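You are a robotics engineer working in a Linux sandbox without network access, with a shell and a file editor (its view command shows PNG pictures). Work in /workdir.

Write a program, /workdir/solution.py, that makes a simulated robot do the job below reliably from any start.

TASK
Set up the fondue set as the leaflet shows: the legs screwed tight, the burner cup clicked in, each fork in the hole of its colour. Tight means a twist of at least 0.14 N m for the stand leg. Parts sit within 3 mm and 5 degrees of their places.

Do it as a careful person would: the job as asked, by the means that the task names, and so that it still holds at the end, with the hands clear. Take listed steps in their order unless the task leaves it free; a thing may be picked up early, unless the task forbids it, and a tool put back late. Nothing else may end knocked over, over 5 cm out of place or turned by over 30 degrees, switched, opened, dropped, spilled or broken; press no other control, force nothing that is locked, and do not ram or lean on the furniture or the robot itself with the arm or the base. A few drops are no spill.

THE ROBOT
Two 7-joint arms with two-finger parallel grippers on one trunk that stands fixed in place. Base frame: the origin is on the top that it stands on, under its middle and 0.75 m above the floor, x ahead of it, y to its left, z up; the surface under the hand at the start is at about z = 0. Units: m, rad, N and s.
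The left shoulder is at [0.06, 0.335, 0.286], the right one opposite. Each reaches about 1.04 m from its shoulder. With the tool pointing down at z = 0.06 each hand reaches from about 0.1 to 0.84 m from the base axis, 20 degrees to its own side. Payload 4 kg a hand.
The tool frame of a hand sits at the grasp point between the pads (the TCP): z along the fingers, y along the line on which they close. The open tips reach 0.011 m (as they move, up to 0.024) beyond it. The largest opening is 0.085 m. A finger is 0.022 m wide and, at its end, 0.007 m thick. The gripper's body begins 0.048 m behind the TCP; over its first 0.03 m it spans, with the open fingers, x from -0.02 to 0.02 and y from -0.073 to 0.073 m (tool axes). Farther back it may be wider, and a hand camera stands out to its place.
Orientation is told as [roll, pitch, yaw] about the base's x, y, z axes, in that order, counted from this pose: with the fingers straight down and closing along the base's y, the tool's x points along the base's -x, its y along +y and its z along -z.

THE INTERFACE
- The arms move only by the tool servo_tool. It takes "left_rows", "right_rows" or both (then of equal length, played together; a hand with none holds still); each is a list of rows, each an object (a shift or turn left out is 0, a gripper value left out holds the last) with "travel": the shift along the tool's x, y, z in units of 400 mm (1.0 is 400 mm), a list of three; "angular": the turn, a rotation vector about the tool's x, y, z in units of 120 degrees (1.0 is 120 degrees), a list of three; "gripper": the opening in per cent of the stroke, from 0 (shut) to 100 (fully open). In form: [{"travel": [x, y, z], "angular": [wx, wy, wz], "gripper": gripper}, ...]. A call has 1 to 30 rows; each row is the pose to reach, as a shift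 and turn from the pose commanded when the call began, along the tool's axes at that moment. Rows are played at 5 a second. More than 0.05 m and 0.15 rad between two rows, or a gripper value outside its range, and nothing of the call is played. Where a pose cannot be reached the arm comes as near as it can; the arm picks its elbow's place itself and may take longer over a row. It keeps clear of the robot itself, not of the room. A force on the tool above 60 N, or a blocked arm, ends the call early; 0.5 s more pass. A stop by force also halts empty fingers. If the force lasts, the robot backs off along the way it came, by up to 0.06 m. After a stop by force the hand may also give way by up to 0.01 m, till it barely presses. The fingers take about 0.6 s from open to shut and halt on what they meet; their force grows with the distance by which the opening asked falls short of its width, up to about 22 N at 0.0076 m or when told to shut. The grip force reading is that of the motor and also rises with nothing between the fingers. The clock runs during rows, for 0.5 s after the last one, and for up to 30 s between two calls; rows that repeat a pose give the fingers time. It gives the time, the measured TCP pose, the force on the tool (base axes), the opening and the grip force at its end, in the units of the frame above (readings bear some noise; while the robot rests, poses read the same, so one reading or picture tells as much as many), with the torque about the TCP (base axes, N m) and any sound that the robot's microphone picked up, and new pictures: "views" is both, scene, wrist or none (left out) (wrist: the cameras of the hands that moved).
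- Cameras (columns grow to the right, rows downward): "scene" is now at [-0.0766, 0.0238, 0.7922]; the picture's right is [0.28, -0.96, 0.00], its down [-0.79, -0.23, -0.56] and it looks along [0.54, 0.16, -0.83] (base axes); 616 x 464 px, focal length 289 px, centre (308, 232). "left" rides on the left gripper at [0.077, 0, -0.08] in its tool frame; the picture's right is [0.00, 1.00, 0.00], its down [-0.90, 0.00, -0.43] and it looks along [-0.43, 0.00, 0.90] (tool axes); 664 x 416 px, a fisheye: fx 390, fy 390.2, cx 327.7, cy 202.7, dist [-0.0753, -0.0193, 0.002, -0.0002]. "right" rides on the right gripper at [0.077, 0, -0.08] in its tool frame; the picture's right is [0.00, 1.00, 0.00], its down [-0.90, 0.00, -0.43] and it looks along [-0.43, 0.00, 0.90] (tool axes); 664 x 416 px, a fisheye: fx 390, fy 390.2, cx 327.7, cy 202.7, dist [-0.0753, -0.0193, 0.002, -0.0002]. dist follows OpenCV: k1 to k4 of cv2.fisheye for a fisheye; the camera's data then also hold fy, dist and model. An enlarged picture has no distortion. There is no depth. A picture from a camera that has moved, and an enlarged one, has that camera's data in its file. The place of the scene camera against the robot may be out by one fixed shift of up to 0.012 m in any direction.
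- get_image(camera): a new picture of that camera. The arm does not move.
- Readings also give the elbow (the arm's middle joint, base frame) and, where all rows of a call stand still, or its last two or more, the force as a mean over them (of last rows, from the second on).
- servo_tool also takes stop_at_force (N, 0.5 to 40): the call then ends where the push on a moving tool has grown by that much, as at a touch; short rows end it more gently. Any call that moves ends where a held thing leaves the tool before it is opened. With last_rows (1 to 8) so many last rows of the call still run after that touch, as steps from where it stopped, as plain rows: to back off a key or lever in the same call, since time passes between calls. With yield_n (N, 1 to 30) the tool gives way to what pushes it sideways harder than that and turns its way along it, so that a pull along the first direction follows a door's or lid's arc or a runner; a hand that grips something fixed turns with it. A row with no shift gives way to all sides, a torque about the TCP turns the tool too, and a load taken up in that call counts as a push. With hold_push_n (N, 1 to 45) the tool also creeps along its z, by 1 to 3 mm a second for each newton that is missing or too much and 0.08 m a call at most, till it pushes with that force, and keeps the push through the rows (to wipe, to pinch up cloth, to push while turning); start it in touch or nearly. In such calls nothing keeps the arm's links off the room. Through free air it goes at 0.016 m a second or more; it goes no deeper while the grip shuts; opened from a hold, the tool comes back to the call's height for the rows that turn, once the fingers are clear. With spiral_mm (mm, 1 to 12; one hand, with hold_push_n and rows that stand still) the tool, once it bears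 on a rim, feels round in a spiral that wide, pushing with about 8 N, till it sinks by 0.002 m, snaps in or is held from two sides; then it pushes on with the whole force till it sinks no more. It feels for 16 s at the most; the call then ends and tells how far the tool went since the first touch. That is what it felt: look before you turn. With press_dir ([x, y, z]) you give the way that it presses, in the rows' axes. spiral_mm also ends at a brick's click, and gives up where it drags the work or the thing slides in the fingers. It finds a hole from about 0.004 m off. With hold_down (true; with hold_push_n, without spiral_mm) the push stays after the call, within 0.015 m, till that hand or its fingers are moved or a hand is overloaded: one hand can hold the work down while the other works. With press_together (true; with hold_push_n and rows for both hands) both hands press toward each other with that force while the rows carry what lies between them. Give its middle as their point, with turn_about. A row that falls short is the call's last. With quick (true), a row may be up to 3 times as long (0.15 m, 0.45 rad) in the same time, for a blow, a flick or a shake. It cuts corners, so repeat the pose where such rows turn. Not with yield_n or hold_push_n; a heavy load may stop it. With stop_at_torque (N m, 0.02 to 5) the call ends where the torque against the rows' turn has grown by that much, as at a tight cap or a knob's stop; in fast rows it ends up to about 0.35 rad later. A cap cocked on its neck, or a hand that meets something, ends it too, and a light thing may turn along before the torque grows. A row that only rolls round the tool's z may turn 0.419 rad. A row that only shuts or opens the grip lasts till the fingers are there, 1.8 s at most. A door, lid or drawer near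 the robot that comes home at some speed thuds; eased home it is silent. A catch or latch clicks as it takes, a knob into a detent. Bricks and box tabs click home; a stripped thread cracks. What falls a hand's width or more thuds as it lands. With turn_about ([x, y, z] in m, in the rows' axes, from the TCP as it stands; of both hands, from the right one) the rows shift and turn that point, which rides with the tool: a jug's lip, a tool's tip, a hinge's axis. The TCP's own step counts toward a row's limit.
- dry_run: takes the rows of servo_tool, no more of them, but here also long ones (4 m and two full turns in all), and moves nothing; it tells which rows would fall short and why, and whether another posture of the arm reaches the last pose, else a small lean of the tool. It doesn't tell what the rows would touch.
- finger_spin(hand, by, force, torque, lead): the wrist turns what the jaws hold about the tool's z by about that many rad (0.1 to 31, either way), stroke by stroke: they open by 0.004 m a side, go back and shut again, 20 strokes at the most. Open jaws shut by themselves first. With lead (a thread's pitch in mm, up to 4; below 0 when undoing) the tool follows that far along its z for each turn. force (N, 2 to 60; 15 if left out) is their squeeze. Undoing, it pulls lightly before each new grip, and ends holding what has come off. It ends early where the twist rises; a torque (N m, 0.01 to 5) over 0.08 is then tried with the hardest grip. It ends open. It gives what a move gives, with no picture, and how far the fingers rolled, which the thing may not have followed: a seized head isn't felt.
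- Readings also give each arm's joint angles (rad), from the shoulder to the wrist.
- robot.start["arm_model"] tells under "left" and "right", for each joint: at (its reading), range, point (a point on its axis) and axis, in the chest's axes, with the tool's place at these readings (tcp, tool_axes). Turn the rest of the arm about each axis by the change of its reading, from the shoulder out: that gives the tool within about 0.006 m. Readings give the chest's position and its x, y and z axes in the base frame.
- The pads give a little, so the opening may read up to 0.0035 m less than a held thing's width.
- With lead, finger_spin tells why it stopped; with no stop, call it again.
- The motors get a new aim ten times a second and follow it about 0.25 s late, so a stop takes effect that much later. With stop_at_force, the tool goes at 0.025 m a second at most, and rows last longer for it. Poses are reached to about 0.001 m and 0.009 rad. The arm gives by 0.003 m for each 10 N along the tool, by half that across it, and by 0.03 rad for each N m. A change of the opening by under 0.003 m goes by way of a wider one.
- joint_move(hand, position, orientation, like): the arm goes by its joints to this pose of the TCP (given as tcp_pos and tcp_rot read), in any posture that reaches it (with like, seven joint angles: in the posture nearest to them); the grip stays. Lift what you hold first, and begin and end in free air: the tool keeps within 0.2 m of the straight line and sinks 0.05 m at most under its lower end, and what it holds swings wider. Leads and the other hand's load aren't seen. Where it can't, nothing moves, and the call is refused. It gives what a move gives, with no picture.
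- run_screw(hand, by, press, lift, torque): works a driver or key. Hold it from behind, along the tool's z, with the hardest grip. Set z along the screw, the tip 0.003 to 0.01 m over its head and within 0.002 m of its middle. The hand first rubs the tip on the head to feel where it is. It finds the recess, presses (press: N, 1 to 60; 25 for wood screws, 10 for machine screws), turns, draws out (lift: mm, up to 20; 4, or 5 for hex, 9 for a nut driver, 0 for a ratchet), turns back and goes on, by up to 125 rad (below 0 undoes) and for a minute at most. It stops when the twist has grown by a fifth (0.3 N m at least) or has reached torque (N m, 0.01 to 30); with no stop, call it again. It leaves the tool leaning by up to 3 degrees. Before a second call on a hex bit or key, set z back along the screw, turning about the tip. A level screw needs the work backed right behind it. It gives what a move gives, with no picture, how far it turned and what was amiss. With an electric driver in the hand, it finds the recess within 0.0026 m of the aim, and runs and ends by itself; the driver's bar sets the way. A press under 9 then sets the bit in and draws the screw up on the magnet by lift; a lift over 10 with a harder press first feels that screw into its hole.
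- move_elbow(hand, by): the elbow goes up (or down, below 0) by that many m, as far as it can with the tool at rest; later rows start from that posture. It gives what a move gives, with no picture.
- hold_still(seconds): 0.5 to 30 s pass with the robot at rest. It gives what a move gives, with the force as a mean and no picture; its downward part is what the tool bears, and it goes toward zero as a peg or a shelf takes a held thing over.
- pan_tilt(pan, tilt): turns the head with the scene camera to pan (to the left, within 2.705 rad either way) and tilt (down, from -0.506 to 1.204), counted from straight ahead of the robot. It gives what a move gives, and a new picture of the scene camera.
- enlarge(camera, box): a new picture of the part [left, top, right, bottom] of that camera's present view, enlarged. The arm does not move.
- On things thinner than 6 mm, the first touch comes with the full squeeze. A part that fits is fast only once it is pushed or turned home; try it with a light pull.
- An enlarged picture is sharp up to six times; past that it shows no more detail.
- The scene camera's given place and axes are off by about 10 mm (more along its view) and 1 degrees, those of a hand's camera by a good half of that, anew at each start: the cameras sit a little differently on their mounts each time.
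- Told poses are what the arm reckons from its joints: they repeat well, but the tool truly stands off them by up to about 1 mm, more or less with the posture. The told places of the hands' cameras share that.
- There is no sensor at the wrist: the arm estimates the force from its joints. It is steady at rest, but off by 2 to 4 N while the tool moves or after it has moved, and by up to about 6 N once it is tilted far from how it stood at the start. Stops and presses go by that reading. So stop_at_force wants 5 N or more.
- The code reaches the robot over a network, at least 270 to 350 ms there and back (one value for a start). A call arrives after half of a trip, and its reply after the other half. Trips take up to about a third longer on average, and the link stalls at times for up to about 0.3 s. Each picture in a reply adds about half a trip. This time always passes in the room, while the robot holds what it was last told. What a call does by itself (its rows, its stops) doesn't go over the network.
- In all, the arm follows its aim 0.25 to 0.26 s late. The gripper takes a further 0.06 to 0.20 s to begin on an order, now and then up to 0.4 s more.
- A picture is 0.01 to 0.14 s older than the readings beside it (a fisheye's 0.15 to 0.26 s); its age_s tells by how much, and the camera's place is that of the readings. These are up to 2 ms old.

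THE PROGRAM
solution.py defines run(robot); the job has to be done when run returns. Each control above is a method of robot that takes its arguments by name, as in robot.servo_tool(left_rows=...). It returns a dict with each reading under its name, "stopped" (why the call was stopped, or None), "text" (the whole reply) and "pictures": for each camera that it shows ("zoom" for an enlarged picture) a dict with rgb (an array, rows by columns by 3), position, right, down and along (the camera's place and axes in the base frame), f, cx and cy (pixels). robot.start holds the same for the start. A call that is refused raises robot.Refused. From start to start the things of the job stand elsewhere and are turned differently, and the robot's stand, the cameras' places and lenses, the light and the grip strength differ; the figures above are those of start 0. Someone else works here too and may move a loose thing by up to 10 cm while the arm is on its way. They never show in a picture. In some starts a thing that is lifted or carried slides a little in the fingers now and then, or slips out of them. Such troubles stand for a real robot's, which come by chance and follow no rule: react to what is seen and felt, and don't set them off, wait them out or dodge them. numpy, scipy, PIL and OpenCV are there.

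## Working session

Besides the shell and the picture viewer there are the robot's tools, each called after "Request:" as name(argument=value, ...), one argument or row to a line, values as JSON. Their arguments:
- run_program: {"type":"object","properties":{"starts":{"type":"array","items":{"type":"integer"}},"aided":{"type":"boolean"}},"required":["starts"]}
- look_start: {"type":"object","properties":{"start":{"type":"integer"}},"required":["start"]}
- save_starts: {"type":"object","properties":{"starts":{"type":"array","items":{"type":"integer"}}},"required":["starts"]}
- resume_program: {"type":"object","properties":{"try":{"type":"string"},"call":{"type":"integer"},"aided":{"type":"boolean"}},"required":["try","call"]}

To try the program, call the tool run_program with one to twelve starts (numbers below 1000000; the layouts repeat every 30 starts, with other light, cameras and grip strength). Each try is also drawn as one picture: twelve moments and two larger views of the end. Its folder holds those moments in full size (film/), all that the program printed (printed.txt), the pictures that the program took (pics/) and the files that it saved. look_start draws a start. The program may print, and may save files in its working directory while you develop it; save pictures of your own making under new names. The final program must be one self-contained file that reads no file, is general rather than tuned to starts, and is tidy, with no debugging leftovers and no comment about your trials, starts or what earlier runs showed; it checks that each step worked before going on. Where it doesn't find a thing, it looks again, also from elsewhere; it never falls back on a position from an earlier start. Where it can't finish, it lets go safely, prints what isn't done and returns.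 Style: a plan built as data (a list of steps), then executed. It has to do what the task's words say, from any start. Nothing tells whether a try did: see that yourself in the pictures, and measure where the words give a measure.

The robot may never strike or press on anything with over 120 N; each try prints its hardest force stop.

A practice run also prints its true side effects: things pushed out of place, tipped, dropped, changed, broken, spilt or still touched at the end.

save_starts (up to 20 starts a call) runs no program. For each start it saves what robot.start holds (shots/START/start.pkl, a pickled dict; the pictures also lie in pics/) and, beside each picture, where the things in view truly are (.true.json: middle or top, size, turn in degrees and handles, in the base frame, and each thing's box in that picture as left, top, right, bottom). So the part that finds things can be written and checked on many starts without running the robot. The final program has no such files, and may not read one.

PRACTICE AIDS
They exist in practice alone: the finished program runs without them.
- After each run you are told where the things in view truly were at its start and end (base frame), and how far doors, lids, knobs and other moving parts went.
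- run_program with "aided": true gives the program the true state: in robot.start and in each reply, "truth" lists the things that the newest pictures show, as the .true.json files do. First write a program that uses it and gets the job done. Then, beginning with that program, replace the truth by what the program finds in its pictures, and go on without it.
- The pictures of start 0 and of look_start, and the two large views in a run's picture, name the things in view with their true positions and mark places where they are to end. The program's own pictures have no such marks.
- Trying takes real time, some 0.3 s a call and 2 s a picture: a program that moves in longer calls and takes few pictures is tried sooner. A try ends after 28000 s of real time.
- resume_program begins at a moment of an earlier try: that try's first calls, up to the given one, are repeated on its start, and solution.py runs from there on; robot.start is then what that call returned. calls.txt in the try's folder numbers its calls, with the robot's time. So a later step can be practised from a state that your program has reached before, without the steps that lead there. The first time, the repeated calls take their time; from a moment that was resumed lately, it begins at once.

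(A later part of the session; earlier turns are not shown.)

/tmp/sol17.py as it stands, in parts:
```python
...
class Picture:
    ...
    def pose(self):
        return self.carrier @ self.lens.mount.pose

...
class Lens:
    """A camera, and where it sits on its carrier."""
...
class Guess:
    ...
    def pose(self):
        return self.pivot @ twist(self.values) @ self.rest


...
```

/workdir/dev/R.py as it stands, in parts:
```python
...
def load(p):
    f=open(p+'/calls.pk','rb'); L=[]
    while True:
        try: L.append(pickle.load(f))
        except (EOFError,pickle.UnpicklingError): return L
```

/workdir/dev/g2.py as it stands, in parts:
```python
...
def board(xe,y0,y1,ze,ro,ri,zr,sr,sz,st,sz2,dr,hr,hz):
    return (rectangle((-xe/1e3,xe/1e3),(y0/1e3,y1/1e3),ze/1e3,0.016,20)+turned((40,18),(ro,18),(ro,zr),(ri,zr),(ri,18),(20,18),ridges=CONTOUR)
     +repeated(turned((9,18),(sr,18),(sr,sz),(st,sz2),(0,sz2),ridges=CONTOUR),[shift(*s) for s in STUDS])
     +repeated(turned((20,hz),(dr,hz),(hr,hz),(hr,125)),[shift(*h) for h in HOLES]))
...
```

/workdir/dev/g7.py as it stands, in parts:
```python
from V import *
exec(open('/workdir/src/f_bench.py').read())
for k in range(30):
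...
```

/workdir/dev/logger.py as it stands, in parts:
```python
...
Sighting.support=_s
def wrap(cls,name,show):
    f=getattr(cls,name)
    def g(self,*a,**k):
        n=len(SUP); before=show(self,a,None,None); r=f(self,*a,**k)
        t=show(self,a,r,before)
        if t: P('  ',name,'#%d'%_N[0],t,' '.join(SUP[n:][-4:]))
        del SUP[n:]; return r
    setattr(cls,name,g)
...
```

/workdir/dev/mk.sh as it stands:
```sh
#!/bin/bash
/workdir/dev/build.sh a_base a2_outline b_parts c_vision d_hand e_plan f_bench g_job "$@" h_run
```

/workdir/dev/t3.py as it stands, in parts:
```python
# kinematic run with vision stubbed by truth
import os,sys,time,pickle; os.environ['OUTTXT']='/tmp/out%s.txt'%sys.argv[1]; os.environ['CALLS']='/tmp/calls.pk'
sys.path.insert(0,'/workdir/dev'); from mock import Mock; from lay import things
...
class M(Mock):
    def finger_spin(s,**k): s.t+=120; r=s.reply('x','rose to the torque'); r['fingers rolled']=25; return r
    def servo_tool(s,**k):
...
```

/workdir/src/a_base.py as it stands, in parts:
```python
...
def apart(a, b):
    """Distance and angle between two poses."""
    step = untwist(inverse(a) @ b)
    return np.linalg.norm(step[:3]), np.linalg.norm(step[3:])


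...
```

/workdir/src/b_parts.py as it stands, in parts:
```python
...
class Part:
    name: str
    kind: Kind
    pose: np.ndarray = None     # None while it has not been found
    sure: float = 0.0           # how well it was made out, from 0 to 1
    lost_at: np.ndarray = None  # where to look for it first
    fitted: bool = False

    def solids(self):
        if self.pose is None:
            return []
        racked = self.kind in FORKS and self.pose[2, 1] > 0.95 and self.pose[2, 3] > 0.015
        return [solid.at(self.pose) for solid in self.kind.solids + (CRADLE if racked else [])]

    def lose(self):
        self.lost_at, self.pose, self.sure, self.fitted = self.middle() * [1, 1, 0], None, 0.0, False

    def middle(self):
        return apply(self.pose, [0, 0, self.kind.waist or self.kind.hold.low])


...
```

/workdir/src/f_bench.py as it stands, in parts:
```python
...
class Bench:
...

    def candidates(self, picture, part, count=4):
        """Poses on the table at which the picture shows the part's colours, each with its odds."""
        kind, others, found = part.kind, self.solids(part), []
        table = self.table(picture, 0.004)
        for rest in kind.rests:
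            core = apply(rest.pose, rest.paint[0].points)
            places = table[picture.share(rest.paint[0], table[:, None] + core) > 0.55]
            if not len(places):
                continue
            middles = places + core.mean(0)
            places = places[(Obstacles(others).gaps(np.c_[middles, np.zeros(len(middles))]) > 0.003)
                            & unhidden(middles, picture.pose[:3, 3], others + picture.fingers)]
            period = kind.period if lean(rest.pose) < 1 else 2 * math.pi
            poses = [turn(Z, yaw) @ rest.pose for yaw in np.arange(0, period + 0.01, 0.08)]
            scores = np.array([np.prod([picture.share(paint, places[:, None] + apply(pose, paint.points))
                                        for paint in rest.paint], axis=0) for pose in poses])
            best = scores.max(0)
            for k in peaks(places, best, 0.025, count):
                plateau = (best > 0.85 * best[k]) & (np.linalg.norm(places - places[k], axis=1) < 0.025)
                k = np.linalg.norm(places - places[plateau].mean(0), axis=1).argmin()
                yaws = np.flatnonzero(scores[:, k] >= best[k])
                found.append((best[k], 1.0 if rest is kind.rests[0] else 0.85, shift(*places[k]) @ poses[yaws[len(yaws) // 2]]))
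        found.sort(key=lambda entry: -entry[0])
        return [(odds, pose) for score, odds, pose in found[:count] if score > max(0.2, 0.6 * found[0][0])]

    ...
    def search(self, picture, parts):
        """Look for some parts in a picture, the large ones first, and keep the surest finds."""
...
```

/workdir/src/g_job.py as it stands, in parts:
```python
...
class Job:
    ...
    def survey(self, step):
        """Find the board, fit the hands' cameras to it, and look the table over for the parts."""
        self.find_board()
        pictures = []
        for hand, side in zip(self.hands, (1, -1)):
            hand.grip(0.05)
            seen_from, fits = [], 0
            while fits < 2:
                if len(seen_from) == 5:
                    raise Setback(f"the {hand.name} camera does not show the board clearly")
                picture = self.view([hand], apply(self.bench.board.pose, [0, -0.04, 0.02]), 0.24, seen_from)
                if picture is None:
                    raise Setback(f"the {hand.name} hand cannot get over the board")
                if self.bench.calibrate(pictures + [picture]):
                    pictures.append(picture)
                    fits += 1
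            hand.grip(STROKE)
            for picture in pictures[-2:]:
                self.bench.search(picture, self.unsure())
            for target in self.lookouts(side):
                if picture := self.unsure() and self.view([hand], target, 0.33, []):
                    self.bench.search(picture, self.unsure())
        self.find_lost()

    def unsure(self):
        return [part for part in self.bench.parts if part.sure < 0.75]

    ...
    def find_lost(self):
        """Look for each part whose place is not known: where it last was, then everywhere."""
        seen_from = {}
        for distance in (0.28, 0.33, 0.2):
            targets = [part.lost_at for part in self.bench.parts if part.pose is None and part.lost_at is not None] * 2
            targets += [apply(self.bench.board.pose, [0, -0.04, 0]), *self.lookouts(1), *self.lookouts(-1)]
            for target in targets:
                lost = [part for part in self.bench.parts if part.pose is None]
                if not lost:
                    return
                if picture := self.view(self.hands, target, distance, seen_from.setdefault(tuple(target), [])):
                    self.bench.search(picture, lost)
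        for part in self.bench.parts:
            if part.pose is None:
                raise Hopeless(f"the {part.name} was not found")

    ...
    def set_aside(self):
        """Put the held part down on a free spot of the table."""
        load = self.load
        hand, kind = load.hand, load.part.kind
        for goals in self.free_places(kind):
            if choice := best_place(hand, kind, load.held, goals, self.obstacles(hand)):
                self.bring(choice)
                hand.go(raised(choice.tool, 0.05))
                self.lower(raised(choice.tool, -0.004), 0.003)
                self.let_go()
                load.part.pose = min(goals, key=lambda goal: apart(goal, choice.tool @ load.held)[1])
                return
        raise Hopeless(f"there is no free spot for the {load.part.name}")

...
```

```bash
cd /workdir; python3 - <<'E'
p='src/f_bench.py'; s=open(p).read()
s=s.replace('''    def candidates(self, picture, part, count=4):''','''    def candidates(self, picture, part, count=4):''')
s=s.replace("        for rest in kind.rests:\n            core","        for rest in kind.rests[:1 if part.lost_at is None else None]:\n            core")
open(p,'w').write(s)
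p='src/b_parts.py'; s=open(p).read()
s=s.replace("# where to look for it first","# where to look first for a part that went missing, and may lie any way")
open(p,'w').write(s)
p='src/g_job.py'; s=open(p).read()
s=s.replace('''                    self.bench.search(picture, self.unsure())
        self.find_lost()
''','''                    self.bench.search(picture, self.unsure())
        for part in self.bench.parts:
            if part.pose is None:
                part.lost_at = self.bench.board.pose[:3, 3]
        self.find_lost()
''')
s=s.replace("if part.pose is None and part.lost_at is not None] * 2","if part.pose is None] * 2")
s=s.replace('''                load.part.pose = min(goals, key=lambda goal: apart(goal, choice.tool @ load.held)[1])
''','''                load.part.pose = min(goals, key=lambda goal: apart(goal, choice.tool @ load.held)[1])
                load.part.lost_at = load.part.middle() * [1, 1, 0]
''')
open(p,'w').write(s)

p='dev/logger.py'; s=open(p).read()
s=s.replace("def wrap(cls,name,show):\n    f=getattr(cls,name)\n    def g(self,*a,**k):\n","""_CASES=open(os.environ.get('CASES','cases.pk'),'wb')
_look=Lens.look
def _l(self,*a,**k):
    p=_look(self,*a,**k); p.n=_N[0]; return p
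Lens.look=_l
def _enc(x):
    if isinstance(x,Picture): return ('pic',getattr(x,'n',0),x.lens.name,x.carrier,x.opening,x.lens.mount.values.copy(),x.lens.wood,[(f.pose,f.half,f.ring,f.flare,f.skin) for f in x.fingers])
    if isinstance(x,Part): return ('part',x.name)
    if isinstance(x,list): return [_enc(y) for y in x]
    return x
def _case(name,b,a):
    pickle.dump((name,_N[0],[(p.name,p.pose,p.sure,p.lost_at,p.fitted) for p in [b.board,b.leaflet,*b.parts]],_enc(list(a)),TRUTH.get('now')),_CASES); _CASES.flush()
def wrap(cls,name,show):
    f=getattr(cls,name)
    def g(self,*a,**k):
        if cls is Bench: _case(name,self,a)
""")
open(p,'w').write(s)
E
sed -i "s#os.environ\['CALLS'\]='/tmp/calls.pk'#os.environ['CALLS']='/tmp/calls.pk'; os.environ['CASES']='/tmp/cases.pk'#" dev/t3.py
dev/mk.sh logger; cd dev; export OMP_NUM_THREADS=1 OPENBLAS_NUM_THREADS=1; sed -i "s/s.reply('x','rose to the torque')/s.reply('rose to the torque','')/" t3.py; python3 t3.py a 2 | cut -c1-150 | uniq; cat S.py | head -40
```

```text
start 2 16: The fondue set is set up.
   t 1490 calls 320 cpu 34
import sys; sys.path.insert(0,'/workdir/dev')
from V import *
from lay import things
for f in ('f_bench',): exec(open(f'/workdir/src/{f}.py').read())
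KN={'stand leg':LEG,'burner cup':CUP,'fuel tin':TIN,'burner damper':DAMPER,'pot ring':RING,'fondue pot':POT,'dip crock':CROCK,'fondue lid':LID}
def truth_pose(t):
    k=KN.get(t["name"]) or FORKS[FORK_COLOURS.index(t["name"].split()[0])]; c=np.array(t['centre']); yaw=np.radians(t['yaw'])
    if k in FORKS: return k,shift(*c)@turn(Z,yaw)@turn(X,-np.radians(t['tilt']))@shift(z=-0.0885)
    T=shift(c[0],c[1],t['foot_top_z'][0])@turn(Z,yaw)
    if k is POT: T=T@shift(-0.032)
    if k is RING: T=T@turn(Z,np.pi/2)@shift(-0.0185)
    return k,T
STARTS=(0,3,5,8,10,12,16,19,20,24,27,29)
def survey(s,tags=('survey',)):
    D=pickle.load(open(f'/workdir/runs/016_start{s}/log.pkl','rb')); LN=lenses(shot(s))
    for n,l in LN.items(): l.mount=Guess(D['mounts'][n],[.005]*3+[.01]*3)
    pics=[Picture(e['data'],LN[e['lens']],e['carrier'],e['opening']) for e in D['log'] if e['tag'] in tags]
    T={}
    for e in D['log']:
        for t in e['truth'] or []: T[t['name'],tuple(t['centre'])]=t
    b=Bench([]); b.board.pose=D['board']; b.leaflet.pose=D['leaflet']
    return b,pics,[Part(t['name'],*truth_pose(t)) for t in T.values() if t['name'] in KN or 'fondue fork' in t['name']],T
```

Request:
run_program(
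  starts=[0,1,2,4,5,7,8,9,10,11,12,25],
  aided=true,
)

```text
start 0: the program ran to its end; ended at 1666 s after 671 calls; force stops 0; side effects: none; picture: runs/018_start0/film.png
truly, at the start (base frame, m): red fondue fork middle [0.408, -0.187, 0.022], turned -91.0 degrees; yellow fondue fork middle [0.41, -0.091, 0.022], turned -91.0 degrees; green fondue fork middle [0.408, -0.251, 0.022], turned -91.0 degrees; blue fondue fork middle [0.409, -0.155, 0.022], turned -91.0 degrees; white fondue fork middle [0.409, -0.123, 0.022], turned -91.0 degrees; purple fondue fork middle [0.408, -0.219, 0.022], turned -91.0 degrees; fuel tin middle [0.202, -0.28, 0.019], turned -106.0 degrees; burner damper middle [0.325, -0.333, 0.009], turned 170.0 degrees; pot ring middle [0.224, 0.389, 0.008], turned -107.0 degrees; fondue pot middle [0.448, 0.371, 0.031], turned 86.0 degrees; dip crock middle [0.203, 0.604, 0.029], turned -19.0 degrees; fondue lid middle [0.463, -0.372, 0.019], turned -114.0 degrees; stand leg middle [0.113, 0.142, 0.047], turned 44.0 degrees; stand leg middle [0.219, 0.053, 0.047], turned -103.0 degrees; stand leg middle [0.255, -0.129, 0.047], turned -86.0 degrees; burner cup middle [0.135, 0.069, 0.012], turned 46.0 degrees
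truly, at the end (base frame, m): red fondue fork middle [0.315, -0.014, 0.115], turned 37.0 degrees; yellow fondue fork middle [0.347, -0.014, 0.115], turned 33.0 degrees; green fondue fork middle [0.377, -0.014, 0.115], turned 33.0 degrees; blue fondue fork middle [0.409, -0.015, 0.115], turned 27.0 degrees; white fondue fork middle [0.439, -0.013, 0.115], turned 31.0 degrees; purple fondue fork middle [0.471, -0.014, 0.115], turned 16.0 degrees; fuel tin middle [0.394, 0.142, 0.041], turned -75.0 degrees; burner damper middle [0.394, 0.143, 0.062], turned 171.0 degrees; pot ring middle [0.412, 0.142, 0.106], turned -90.0 degrees; fondue pot middle [0.383, 0.171, 0.136], turned 111.0 degrees; dip crock middle [0.394, 0.14, 0.149], turned 176.0 degrees; fondue lid middle [0.394, 0.139, 0.191], turned -40.0 degrees; stand leg middle [0.356, 0.076, 0.065], turned 57.0 degrees; stand leg middle [0.357, 0.206, 0.065], turned -81.0 degrees; stand leg middle [0.469, 0.141, 0.065], turned -64.0 degrees; burner cup middle [0.394, 0.141, 0.03], turned 1.0 degrees
screw the second leg on: the second leg did not come tight: None
put the blue fork into its hole: the blue fork does not go into its place
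The fondue set is set up.

start 1: the program ran to its end; ended at 1339 s after 601 calls; force stops 0; side effects: none; picture: runs/018_start1/film.png
truly, at the start (base frame, m): red fondue fork middle [0.381, -0.188, 0.022], turned -89.0 degrees; yellow fondue fork middle [0.379, -0.092, 0.022], turned -89.0 degrees; green fondue fork middle [0.381, -0.252, 0.022], turned -89.0 degrees; blue fondue fork middle [0.38, -0.156, 0.022], turned -89.0 degrees; white fondue fork middle [0.38, -0.124, 0.022], turned -89.0 degrees; purple fondue fork middle [0.381, -0.22, 0.022], turned -89.0 degrees; fuel tin middle [0.237, -0.04, 0.019], turned 94.0 degrees; burner damper middle [0.286, -0.345, 0.009], turned 148.0 degrees; pot ring middle [0.319, 0.36, 0.008], turned -80.0 degrees; fondue pot middle [0.566, 0.473, 0.031], turned 100.0 degrees; dip crock middle [0.178, 0.536, 0.029], turned -73.0 degrees; fondue lid middle [0.427, -0.39, 0.019], turned 99.0 degrees; stand leg middle [0.201, 0.288, 0.047], turned 63.0 degrees; stand leg middle [0.216, -0.206, 0.047], turned 9.0 degrees; stand leg middle [0.107, 0.056, 0.047], turned 38.0 degrees; burner cup middle [0.235, 0.049, 0.012], turned -11.0 degrees
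truly, at the end (base frame, m): red fondue fork middle [0.318, -0.016, 0.115], turned 43.0 degrees; yellow fondue fork middle [0.348, -0.016, 0.115], turned 28.0 degrees; green fondue fork middle [0.379, -0.016, 0.115], turned 29.0 degrees; blue fondue fork middle [0.41, -0.016, 0.115], turned 32.0 degrees; white fondue fork middle [0.442, -0.016, 0.115], turned 48.0 degrees; purple fondue fork middle [0.473, -0.015, 0.115], turned 17.0 degrees; fuel tin middle [0.395, 0.14, 0.041], turned 154.0 degrees; burner damper middle [0.394, 0.14, 0.062], turned -103.0 degrees; pot ring middle [0.413, 0.139, 0.106], turned -90.0 degrees; fondue pot middle [0.384, 0.169, 0.136], turned 110.0 degrees; dip crock middle [0.395, 0.139, 0.149], turned -117.0 degrees; fondue lid middle [0.394, 0.139, 0.191], turned 158.0 degrees; stand leg middle [0.357, 0.204, 0.065], turned 38.0 degrees; stand leg middle [0.47, 0.139, 0.065], turned 27.0 degrees; stand leg middle [0.357, 0.074, 0.065], turned 13.0 degrees; burner cup middle [0.395, 0.139, 0.03], turned -71.0 degrees
put the damper on the tin: the left arm was stopped: stopped (left hand): the held thing left the tool; the commanded pose is now the measured one
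The fondue set is set up.

start 2: the program ran to its end; ended at 1411 s after 635 calls; force stops 0; side effects: none; picture: runs/018_start2/film.png
truly, at the start (base frame, m): red fondue fork middle [0.41, -0.386, 0.022], turned -89.0 degrees; yellow fondue fork middle [0.408, -0.29, 0.022], turned -89.0 degrees; green fondue fork middle [0.412, -0.45, 0.022], turned -89.0 degrees; blue fondue fork middle [0.409, -0.354, 0.022], turned -89.0 degrees; white fondue fork middle [0.409, -0.322, 0.022], turned -89.0 degrees; purple fondue fork middle [0.411, -0.418, 0.022], turned -89.0 degrees; fuel tin middle [0.174, -0.214, 0.019], turned -132.0 degrees; burner damper middle [0.191, -0.537, 0.009], turned -96.0 degrees; pot ring middle [0.191, 0.178, 0.008], turned -171.0 degrees; fondue pot middle [0.427, 0.192, 0.031], turned 80.0 degrees; dip crock middle [0.251, 0.388, 0.029], turned -79.0 degrees; fondue lid middle [0.425, -0.579, 0.019], turned 22.0 degrees; stand leg middle [0.182, -0.109, 0.047], turned -84.0 degrees; stand leg middle [0.251, -0.341, 0.047], turned -34.0 degrees; stand leg middle [0.16, -0.051, 0.047], turned 67.0 degrees; burner cup middle [0.208, -0.415, 0.012], turned 34.0 degrees
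truly, at the end (base frame, m): red fondue fork middle [0.317, -0.214, 0.115], turned 65.0 degrees; yellow fondue fork middle [0.348, -0.215, 0.115], turned 28.0 degrees; green fondue fork middle [0.38, -0.215, 0.115], turned 30.0 degrees; blue fondue fork middle [0.411, -0.215, 0.115], turned 31.0 degrees; white fondue fork middle [0.44, -0.214, 0.115], turned 28.0 degrees; purple fondue fork middle [0.471, -0.215, 0.115], turned 14.0 degrees; fuel tin middle [0.394, -0.059, 0.041], turned -108.0 degrees; burner damper middle [0.395, -0.06, 0.062], turned -82.0 degrees; pot ring middle [0.386, -0.075, 0.106], turned 150.0 degrees; fondue pot middle [0.385, -0.029, 0.136], turned 110.0 degrees; dip crock middle [0.395, -0.06, 0.149], turned -170.0 degrees; fondue lid middle [0.396, -0.059, 0.191], turned 149.0 degrees; stand leg middle [0.469, -0.059, 0.065], turned -24.0 degrees; stand leg middle [0.357, -0.124, 0.065], turned 7.0 degrees; stand leg middle [0.357, 0.005, 0.065], turned 82.0 degrees; burner cup middle [0.394, -0.059, 0.03], turned 177.0 degrees
click the burner cup in: the left hand fell short by 0.043 m: stopped in row 8 (left hand): the held thing left the tool; the commanded pose is now the measured one
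put the lid on: the lid has slipped from the fingers
The fondue set is set up.

start 4: the program ran to its end; ended at 2833 s after 326 calls; force stops 0; side effects: none; picture: runs/018_start4/film.png
truly, at the start (base frame, m): red fondue fork middle [0.439, -0.429, 0.022], turned -89.0 degrees; yellow fondue fork middle [0.437, -0.333, 0.022], turned -89.0 degrees; green fondue fork middle [0.44, -0.493, 0.022], turned -89.0 degrees; blue fondue fork middle [0.438, -0.397, 0.022], turned -89.0 degrees; white fondue fork middle [0.437, -0.365, 0.022], turned -89.0 degrees; purple fondue fork middle [0.439, -0.461, 0.022], turned -89.0 degrees; fuel tin middle [0.181, -0.569, 0.019], turned 26.0 degrees; burner damper middle [0.255, -0.346, 0.009], turned 74.0 degrees; pot ring middle [0.142, 0.164, 0.008], turned 120.0 degrees; fondue pot middle [0.561, 0.298, 0.031], turned 122.0 degrees; dip crock middle [0.34, 0.37, 0.029], turned -44.0 degrees; fondue lid middle [0.432, -0.607, 0.019], turned -80.0 degrees; stand leg middle [0.255, -0.054, 0.047], turned 90.0 degrees; stand leg middle [0.128, -0.112, 0.047], turned -90.0 degrees; stand leg middle [0.343, 0.091, 0.047], turned -130.0 degrees; burner cup middle [0.236, -0.455, 0.012], turned -34.0 degrees
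truly, at the end (base frame, m): red fondue fork middle [0.439, -0.429, 0.022], turned -89.0 degrees; yellow fondue fork middle [0.437, -0.333, 0.022], turned -89.0 degrees; green fondue fork middle [0.44, -0.493, 0.022], turned -89.0 degrees; blue fondue fork middle [0.438, -0.397, 0.022], turned -89.0 degrees; white fondue fork middle [0.437, -0.365, 0.022], turned -89.0 degrees; purple fondue fork middle [0.439, -0.461, 0.022], turned -89.0 degrees; fuel tin middle [0.181, -0.569, 0.019], turned 26.0 degrees; burner damper middle [0.255, -0.346, 0.009], turned 74.0 degrees; pot ring middle [0.142, 0.164, 0.008], turned 120.0 degrees; fondue pot middle [0.561, 0.298, 0.031], turned 122.0 degrees; dip crock middle [0.34, 0.37, 0.029], turned -44.0 degrees; fondue lid middle [0.432, -0.607, 0.019], turned -80.0 degrees; stand leg middle [0.363, 0.006, 0.065], turned 129.0 degrees; stand leg middle [0.36, -0.124, 0.065], turned -38.0 degrees; stand leg middle [0.474, -0.062, 0.065], turned -152.0 degrees; burner cup middle [0.236, -0.455, 0.012], turned -34.0 degrees
screw the first leg on: the first leg did not come tight: None
screw the first leg on: the first leg did not come tight: None
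screw the first leg on: the first leg did not come tight: None
screw the second leg on: the second leg did not come tight: None
screw the second leg on: the second leg did not come tight: None
screw the third leg on: the third leg did not come tight: None
screw the third leg on: the third leg did not come tight: None
screw the third leg on: the third leg did not come tight: None
screw the third leg on: the third leg did not come tight: None
screw the third leg on: the third leg did not come tight: None
screw the third leg on: the third leg did not come tight: None
Stopped: it failed too often. Not done: screw the third leg on; click the burner cup in; put the fuel tin into the cup; put the damper on the tin; put the pot ring on the legs; put the pot on the ring; put the crock into the pot; put the lid on; put the red fork into its hole; put the yellow fork into its hole; put the green fork into its hole; put the blue fork into its hole; put the white fork into its hole; put the purple fork into its hole; look the set over and clear the hands away

start 5: the program ran to its end; ended at 1374 s after 581 calls; force stops 0; side effects: none; picture: runs/018_start5/film.png
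truly, at the start (base frame, m): red fondue fork middle [0.411, -0.373, 0.022], turned -101.0 degrees; yellow fondue fork middle [0.429, -0.279, 0.022], turned -101.0 degrees; green fondue fork middle [0.398, -0.436, 0.022], turned -101.0 degrees; blue fondue fork middle [0.417, -0.341, 0.022], turned -101.0 degrees; white fondue fork middle [0.423, -0.31, 0.022], turned -101.0 degrees; purple fondue fork middle [0.405, -0.404, 0.022], turned -101.0 degrees; fuel tin middle [0.198, -0.321, 0.019], turned 105.0 degrees; burner damper middle [0.28, -0.271, 0.009], turned 81.0 degrees; pot ring middle [0.312, 0.229, 0.008], turned 0.0 degrees; fondue pot middle [0.47, 0.246, 0.031], turned 88.0 degrees; dip crock middle [0.303, 0.403, 0.029], turned -1.0 degrees; fondue lid middle [0.436, -0.559, 0.019], turned -100.0 degrees; stand leg middle [0.073, -0.058, 0.047], turned 29.0 degrees; stand leg middle [0.135, 0.038, 0.047], turned 142.0 degrees; stand leg middle [0.126, -0.099, 0.047], turned 151.0 degrees; burner cup middle [0.048, -0.228, 0.012], turned -32.0 degrees
truly, at the end (base frame, m): red fondue fork middle [0.317, -0.165, 0.115], turned 46.0 degrees; yellow fondue fork middle [0.348, -0.165, 0.115], turned 46.0 degrees; green fondue fork middle [0.379, -0.164, 0.115], turned 30.0 degrees; blue fondue fork middle [0.409, -0.165, 0.115], turned 31.0 degrees; white fondue fork middle [0.441, -0.164, 0.115], turned 13.0 degrees; purple fondue fork middle [0.471, -0.164, 0.115], turned 14.0 degrees; fuel tin middle [0.394, -0.01, 0.041], turned 65.0 degrees; burner damper middle [0.394, -0.009, 0.062], turned 81.0 degrees; pot ring middle [0.386, 0.006, 0.106], turned 30.0 degrees; fondue pot middle [0.386, 0.021, 0.136], turned 107.0 degrees; dip crock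 middle [0.395, -0.01, 0.149], turned -17.0 degrees; fondue lid middle [0.394, -0.009, 0.191], turned 50.0 degrees; stand leg middle [0.357, -0.074, 0.065], turned 109.0 degrees; stand leg middle [0.469, -0.009, 0.065], turned 75.0 degrees; stand leg middle [0.357, 0.055, 0.065], turned 173.0 degrees; burner cup middle [0.394, -0.009, 0.03], turned 12.0 degrees
The fondue set is set up.

start 7: the program ran to its end; ended at 1325 s after 567 calls; force stops 0; side effects: none; picture: runs/018_start7/film.png
truly, at the start (base frame, m): red fondue fork middle [0.427, -0.391, 0.022], turned -90.0 degrees; yellow fondue fork middle [0.427, -0.295, 0.022], turned -90.0 degrees; green fondue fork middle [0.427, -0.455, 0.022], turned -90.0 degrees; blue fondue fork middle [0.427, -0.359, 0.022], turned -90.0 degrees; white fondue fork middle [0.427, -0.327, 0.022], turned -90.0 degrees; purple fondue fork middle [0.427, -0.423, 0.022], turned -90.0 degrees; fuel tin middle [0.216, -0.334, 0.019], turned -95.0 degrees; burner damper middle [0.237, -0.245, 0.009], turned 160.0 degrees; pot ring middle [0.107, 0.143, 0.008], turned 170.0 degrees; fondue pot middle [0.415, 0.185, 0.031], turned 92.0 degrees; dip crock middle [0.22, 0.432, 0.029], turned 53.0 degrees; fondue lid middle [0.276, -0.548, 0.019], turned 99.0 degrees; stand leg middle [0.285, 0.084, 0.047], turned -176.0 degrees; stand leg middle [0.248, -0.069, 0.047], turned 144.0 degrees; stand leg middle [0.161, 0.006, 0.047], turned 65.0 degrees; burner cup middle [0.157, -0.147, 0.012], turned 18.0 degrees
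truly, at the end (base frame, m): red fondue fork middle [0.317, -0.214, 0.115], turned 47.0 degrees; yellow fondue fork middle [0.349, -0.215, 0.115], turned 29.0 degrees; green fondue fork middle [0.38, -0.215, 0.115], turned 30.0 degrees; blue fondue fork middle [0.411, -0.216, 0.115], turned 28.0 degrees; white fondue fork middle [0.442, -0.215, 0.115], turned 30.0 degrees; purple fondue fork middle [0.472, -0.215, 0.115], turned 13.0 degrees; fuel tin middle [0.397, -0.06, 0.041], turned -80.0 degrees; burner damper middle [0.397, -0.06, 0.062], turned 174.0 degrees; pot ring middle [0.388, -0.075, 0.106], turned 149.0 degrees; fondue pot middle [0.388, -0.03, 0.136], turned 108.0 degrees; dip crock middle [0.397, -0.06, 0.149], turned -113.0 degrees; fondue lid middle [0.397, -0.06, 0.191], turned -112.0 degrees; stand leg middle [0.472, -0.061, 0.065], turned 173.0 degrees; stand leg middle [0.36, 0.006, 0.065], turned 159.0 degrees; stand leg middle [0.358, -0.124, 0.065], turned 71.0 degrees; burner cup middle [0.397, -0.06, 0.03], turned 33.0 degrees
The fondue set is set up.

start 8: the program ran to its end; ended at 1381 s after 599 calls; force stops 0; side effects: none; picture: runs/018_start8/film.png
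truly, at the start (base frame, m): red fondue fork middle [0.366, -0.228, 0.022], turned -78.0 degrees; yellow fondue fork middle [0.346, -0.134, 0.022], turned -78.0 degrees; green fondue fork middle [0.379, -0.291, 0.022], turned -78.0 degrees; blue fondue fork middle [0.359, -0.197, 0.022], turned -78.0 degrees; white fondue fork middle [0.353, -0.165, 0.022], turned -78.0 degrees; purple fondue fork middle [0.372, -0.26, 0.022], turned -78.0 degrees; fuel tin middle [0.571, -0.327, 0.019], turned -68.0 degrees; burner damper middle [0.153, -0.05, 0.009], turned -141.0 degrees; pot ring middle [0.298, 0.37, 0.008], turned -90.0 degrees; fondue pot middle [0.478, 0.425, 0.031], turned 80.0 degrees; dip crock middle [0.144, 0.476, 0.029], turned 176.0 degrees; fondue lid middle [0.334, -0.42, 0.019], turned -76.0 degrees; stand leg middle [0.151, 0.295, 0.047], turned 138.0 degrees; stand leg middle [0.175, 0.116, 0.047], turned -73.0 degrees; stand leg middle [0.245, 0.036, 0.047], turned -5.0 degrees; burner cup middle [0.168, -0.259, 0.012], turned -169.0 degrees
truly, at the end (base frame, m): red fondue fork middle [0.317, -0.016, 0.115], turned 45.0 degrees; yellow fondue fork middle [0.348, -0.015, 0.115], turned 46.0 degrees; green fondue fork middle [0.38, -0.014, 0.115], turned 29.0 degrees; blue fondue fork middle [0.41, -0.016, 0.115], turned 31.0 degrees; white fondue fork middle [0.441, -0.015, 0.115], turned 31.0 degrees; purple fondue fork middle [0.472, -0.014, 0.115], turned 16.0 degrees; fuel tin middle [0.394, 0.14, 0.041], turned -23.0 degrees; burner damper middle [0.395, 0.14, 0.062], turned -67.0 degrees; pot ring middle [0.413, 0.141, 0.106], turned -90.0 degrees; fondue pot middle [0.385, 0.171, 0.136], turned 110.0 degrees; dip crock middle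 [0.395, 0.14, 0.149], turned 177.0 degrees; fondue lid middle [0.395, 0.14, 0.191], turned 44.0 degrees; stand leg middle [0.357, 0.075, 0.065], turned -81.0 degrees; stand leg middle [0.357, 0.205, 0.065], turned -109.0 degrees; stand leg middle [0.47, 0.14, 0.065], turned 66.0 degrees; burner cup middle [0.395, 0.14, 0.03], turned -169.0 degrees
The fondue set is set up.

start 9: the program ran to its end; ended at 1801 s after 631 calls; force stops 0; side effects: none; picture: runs/018_start9/film.png
truly, at the start (base frame, m): red fondue fork middle [0.399, -0.29, 0.022], turned -85.0 degrees; yellow fondue fork middle [0.391, -0.194, 0.022], turned -85.0 degrees; green fondue fork middle [0.404, -0.354, 0.022], turned -85.0 degrees; blue fondue fork middle [0.396, -0.258, 0.022], turned -85.0 degrees; white fondue fork middle [0.393, -0.226, 0.022], turned -85.0 degrees; purple fondue fork middle [0.402, -0.322, 0.022], turned -85.0 degrees; fuel tin middle [0.191, -0.343, 0.019], turned 125.0 degrees; burner damper middle [0.302, -0.439, 0.009], turned 11.0 degrees; pot ring middle [0.298, 0.264, 0.008], turned -89.0 degrees; fondue pot middle [0.455, 0.297, 0.031], turned 96.0 degrees; dip crock middle [0.251, 0.432, 0.029], turned 96.0 degrees; fondue lid middle [0.451, -0.471, 0.019], turned -10.0 degrees; stand leg middle [0.167, -0.006, 0.047], turned -6.0 degrees; stand leg middle [0.248, 0.031, 0.047], turned -8.0 degrees; stand leg middle [0.177, 0.096, 0.047], turned 33.0 degrees; burner cup middle [0.088, -0.146, 0.012], turned -102.0 degrees
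truly, at the end (base frame, m): red fondue fork middle [0.314, -0.115, 0.115], turned 29.0 degrees; yellow fondue fork middle [0.345, -0.115, 0.115], turned 13.0 degrees; green fondue fork middle [0.375, -0.116, 0.115], turned 31.0 degrees; blue fondue fork middle [0.406, -0.115, 0.115], turned 30.0 degrees; white fondue fork middle [0.438, -0.115, 0.115], turned 11.0 degrees; purple fondue fork middle [0.468, -0.115, 0.115], turned 14.0 degrees; fuel tin middle [0.393, 0.04, 0.041], turned 95.0 degrees; burner damper middle [0.393, 0.041, 0.062], turned 25.0 degrees; pot ring middle [0.412, 0.04, 0.106], turned -91.0 degrees; fondue pot middle [0.382, 0.07, 0.136], turned 111.0 degrees; dip crock middle [0.393, 0.04, 0.149], turned 97.0 degrees; fondue lid middle [0.392, 0.04, 0.191], turned 114.0 degrees; stand leg middle [0.355, -0.025, 0.065], turned 2.0 degrees; stand leg middle [0.468, 0.039, 0.065], turned -4.0 degrees; stand leg middle [0.356, 0.105, 0.065], turned 43.0 degrees; burner cup middle [0.393, 0.04, 0.03], turned -13.0 degrees
screw the third leg on: the third leg did not come tight: None
screw the third leg on: the third leg did not come tight: None
put the lid on: the right arm was stopped: stopped (right hand): the held thing left the tool; the commanded pose is now the measured one
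The fondue set is set up.

start 10: the program ran to its end; ended at 1384 s after 599 calls; force stops 0; side effects: none; picture: runs/018_start10/film.png
truly, at the start (base frame, m): red fondue fork middle [0.401, -0.491, 0.022], turned -90.0 degrees; yellow fondue fork middle [0.401, -0.395, 0.022], turned -90.0 degrees; green fondue fork middle [0.402, -0.555, 0.022], turned -90.0 degrees; blue fondue fork middle [0.401, -0.459, 0.022], turned -90.0 degrees; white fondue fork middle [0.401, -0.427, 0.022], turned -90.0 degrees; purple fondue fork middle [0.402, -0.523, 0.022], turned -90.0 degrees; fuel tin middle [0.151, -0.552, 0.019], turned 123.0 degrees; burner damper middle [0.619, -0.597, 0.009], turned 80.0 degrees; pot ring middle [0.152, 0.093, 0.008], turned 12.0 degrees; fondue pot middle [0.437, 0.112, 0.031], turned 91.0 degrees; dip crock middle [0.282, 0.304, 0.029], turned -92.0 degrees; fondue lid middle [0.29, -0.698, 0.019], turned -1.0 degrees; stand leg middle [0.225, -0.234, 0.047], turned 117.0 degrees; stand leg middle [0.164, -0.319, 0.047], turned 39.0 degrees; stand leg middle [0.231, -0.299, 0.047], turned -16.0 degrees; burner cup middle [0.166, -0.394, 0.012], turned 156.0 degrees
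truly, at the end (base frame, m): red fondue fork middle [0.316, -0.314, 0.115], turned 29.0 degrees; yellow fondue fork middle [0.346, -0.314, 0.115], turned 15.0 degrees; green fondue fork middle [0.379, -0.313, 0.115], turned 31.0 degrees; blue fondue fork middle [0.408, -0.312, 0.115], turned 17.0 degrees; white fondue fork middle [0.44, -0.312, 0.115], turned 16.0 degrees; purple fondue fork middle [0.47, -0.312, 0.115], turned 17.0 degrees; fuel tin middle [0.391, -0.157, 0.041], turned -177.0 degrees; burner damper middle [0.392, -0.157, 0.062], turned 125.0 degrees; pot ring middle [0.41, -0.157, 0.106], turned -89.0 degrees; fondue pot middle [0.381, -0.128, 0.136], turned 111.0 degrees; dip crock middle [0.392, -0.158, 0.149], turned -92.0 degrees; fondue lid middle [0.392, -0.158, 0.191], turned 164.0 degrees; stand leg middle [0.467, -0.157, 0.065], turned 142.0 degrees; stand leg middle [0.355, -0.223, 0.065], turned 59.0 degrees; stand leg middle [0.354, -0.093, 0.065], turned -23.0 degrees; burner cup middle [0.392, -0.158, 0.03], turned 67.0 degrees
The fondue set is set up.

start 11: the program ran to its end; ended at 1261 s after 522 calls; force stops 0; side effects: none; picture: runs/018_start11/film.png
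truly, at the start (base frame, m): red fondue fork middle [0.433, -0.376, 0.022], turned -115.0 degrees; yellow fondue fork middle [0.473, -0.289, 0.022], turned -115.0 degrees; green fondue fork middle [0.406, -0.434, 0.022], turned -115.0 degrees; blue fondue fork middle [0.446, -0.347, 0.022], turned -115.0 degrees; white fondue fork middle [0.46, -0.318, 0.022], turned -115.0 degrees; purple fondue fork middle [0.419, -0.405, 0.022], turned -115.0 degrees; fuel tin middle [0.252, -0.372, 0.019], turned -120.0 degrees; burner damper middle [0.13, -0.503, 0.009], turned -44.0 degrees; pot ring middle [0.293, 0.221, 0.008], turned -88.0 degrees; fondue pot middle [0.448, 0.205, 0.031], turned 84.0 degrees; dip crock middle [0.478, 0.415, 0.029], turned -7.0 degrees; fondue lid middle [0.39, -0.572, 0.019], turned -176.0 degrees; stand leg middle [0.075, 0.189, 0.047], turned 4.0 degrees; stand leg middle [0.242, -0.22, 0.047], turned 164.0 degrees; stand leg middle [0.236, 0.028, 0.047], turned -71.0 degrees; burner cup middle [0.21, -0.073, 0.012], turned 97.0 degrees
truly, at the end (base frame, m): red fondue fork middle [0.48, 0.283, 0.133], turned -134.0 degrees; yellow fondue fork middle [0.43, 0.41, 0.006], turned 6.0 degrees; green fondue fork middle [0.406, -0.434, 0.022], turned -115.0 degrees; blue fondue fork middle [0.446, -0.347, 0.022], turned -115.0 degrees; white fondue fork middle [0.46, -0.318, 0.022], turned -115.0 degrees; purple fondue fork middle [0.419, -0.405, 0.022], turned -115.0 degrees; fuel tin middle [0.43, 0.118, 0.041], turned 66.0 degrees; burner damper middle [0.429, 0.118, 0.062], turned 155.0 degrees; pot ring middle [0.414, 0.114, 0.106], turned 102.0 degrees; fondue pot middle [0.24, -0.165, 0.043], turned -56.0 degrees; dip crock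 middle [0.222, -0.138, 0.029], turned 165.0 degrees; fondue lid middle [0.106, -0.252, 0.021], turned -163.0 degrees; stand leg middle [0.454, 0.19, 0.065], turned 138.0 degrees; stand leg middle [0.481, 0.063, 0.065], turned 58.0 degrees; stand leg middle [0.357, 0.103, 0.065], turned 108.0 degrees; burner cup middle [0.431, 0.118, 0.03], turned -71.0 degrees
put the yellow fork into its hole: the right hand fell short by 0.020 m: no stop
put the yellow fork into its hole: the board is not where it was
put the yellow fork into its hole: the right hand fell short by 0.018 m: no stop
Stopped: the board was not found again. Not done: put the yellow fork into its hole; put the green fork into its hole; put the blue fork into its hole; put the white fork into its hole; put the purple fork into its hole; look the set over and clear the hands away

start 12: the program ran to its end; ended at 1252 s after 570 calls; force stops 0; side effects: none; picture: runs/018_start12/film.png
truly, at the start (base frame, m): red fondue fork middle [0.402, -0.381, 0.022], turned -90.0 degrees; yellow fondue fork middle [0.402, -0.285, 0.022], turned -90.0 degrees; green fondue fork middle [0.402, -0.445, 0.022], turned -90.0 degrees; blue fondue fork middle [0.402, -0.349, 0.022], turned -90.0 degrees; white fondue fork middle [0.402, -0.317, 0.022], turned -90.0 degrees; purple fondue fork middle [0.402, -0.413, 0.022], turned -90.0 degrees; fuel tin middle [0.072, -0.219, 0.019], turned -116.0 degrees; burner damper middle [0.551, -0.532, 0.009], turned -173.0 degrees; pot ring middle [0.223, 0.159, 0.008], turned 61.0 degrees; fondue pot middle [0.472, 0.172, 0.031], turned 90.0 degrees; dip crock middle [0.39, 0.401, 0.029], turned -163.0 degrees; fondue lid middle [0.263, -0.565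, 0.019], turned -160.0 degrees; stand leg middle [0.214, 0.305, 0.047], turned -42.0 degrees; stand leg middle [0.273, -0.326, 0.047], turned -77.0 degrees; stand leg middle [0.227, -0.121, 0.047], turned 179.0 degrees; burner cup middle [0.231, -0.211, 0.012], turned -177.0 degrees
truly, at the end (base frame, m): red fondue fork middle [0.317, -0.214, 0.115], turned 45.0 degrees; yellow fondue fork middle [0.349, -0.215, 0.115], turned 13.0 degrees; green fondue fork middle [0.378, -0.215, 0.115], turned 29.0 degrees; blue fondue fork middle [0.41, -0.215, 0.115], turned 29.0 degrees; white fondue fork middle [0.441, -0.214, 0.115], turned 16.0 degrees; purple fondue fork middle [0.472, -0.214, 0.115], turned 16.0 degrees; fuel tin middle [0.394, -0.06, 0.041], turned -131.0 degrees; burner damper middle [0.394, -0.06, 0.062], turned -83.0 degrees; pot ring middle [0.385, -0.044, 0.106], turned 30.0 degrees; fondue pot middle [0.411, -0.033, 0.136], turned 59.0 degrees; dip crock middle [0.394, -0.061, 0.149], turned 78.0 degrees; fondue lid middle [0.394, -0.06, 0.191], turned -11.0 degrees; stand leg middle [0.357, 0.005, 0.065], turned -15.0 degrees; stand leg middle [0.357, -0.125, 0.065], turned -79.0 degrees; stand leg middle [0.469, -0.06, 0.065], turned -121.0 degrees; burner cup middle [0.394, -0.06, 0.03], turned 168.0 degrees
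The fondue set is set up.

start 25: the program ran to its end; ended at 1294 s after 581 calls; force stops 0; side effects: none; picture: runs/018_start25/film.png
truly, at the start (base frame, m): red fondue fork middle [0.42, -0.337, 0.022], turned -88.0 degrees; yellow fondue fork middle [0.416, -0.242, 0.022], turned -88.0 degrees; green fondue fork middle [0.423, -0.401, 0.022], turned -88.0 degrees; blue fondue fork middle [0.419, -0.306, 0.022], turned -88.0 degrees; white fondue fork middle [0.417, -0.274, 0.022], turned -88.0 degrees; purple fondue fork middle [0.421, -0.369, 0.022], turned -88.0 degrees; fuel tin middle [0.17, -0.07, 0.019], turned 55.0 degrees; burner damper middle [0.259, -0.368, 0.009], turned 144.0 degrees; pot ring middle [0.319, 0.24, 0.008], turned 95.0 degrees; fondue pot middle [0.472, 0.204, 0.031], turned 89.0 degrees; dip crock middle [0.463, 0.412, 0.029], turned 71.0 degrees; fondue lid middle [0.464, -0.541, 0.019], turned 128.0 degrees; stand leg middle [0.247, -0.085, 0.047], turned -40.0 degrees; stand leg middle [0.134, -0.228, 0.047], turned -37.0 degrees; stand leg middle [0.154, 0.105, 0.047], turned 73.0 degrees; burner cup middle [0.264, -0.282, 0.012], turned 91.0 degrees
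truly, at the end (base frame, m): red fondue fork middle [0.317, -0.164, 0.115], turned 46.0 degrees; yellow fondue fork middle [0.347, -0.165, 0.115], turned 14.0 degrees; green fondue fork middle [0.379, -0.165, 0.115], turned 29.0 degrees; blue fondue fork middle [0.41, -0.164, 0.115], turned 30.0 degrees; white fondue fork middle [0.44, -0.164, 0.115], turned 11.0 degrees; purple fondue fork middle [0.471, -0.165, 0.115], turned 14.0 degrees; fuel tin middle [0.394, -0.01, 0.041], turned 56.0 degrees; burner damper middle [0.394, -0.009, 0.062], turned 99.0 degrees; pot ring middle [0.384, 0.006, 0.106], turned 30.0 degrees; fondue pot middle [0.399, 0.022, 0.136], turned 79.0 degrees; dip crock middle [0.393, -0.009, 0.149], turned -18.0 degrees; fondue lid middle [0.394, -0.01, 0.191], turned -172.0 degrees; stand leg middle [0.356, 0.055, 0.065], turned -17.0 degrees; stand leg middle [0.356, -0.075, 0.065], turned -18.0 degrees; stand leg middle [0.469, -0.009, 0.065], turned 65.0 degrees; burner cup middle [0.394, -0.01, 0.03], turned 121.0 degrees
The fondue set is set up.
```

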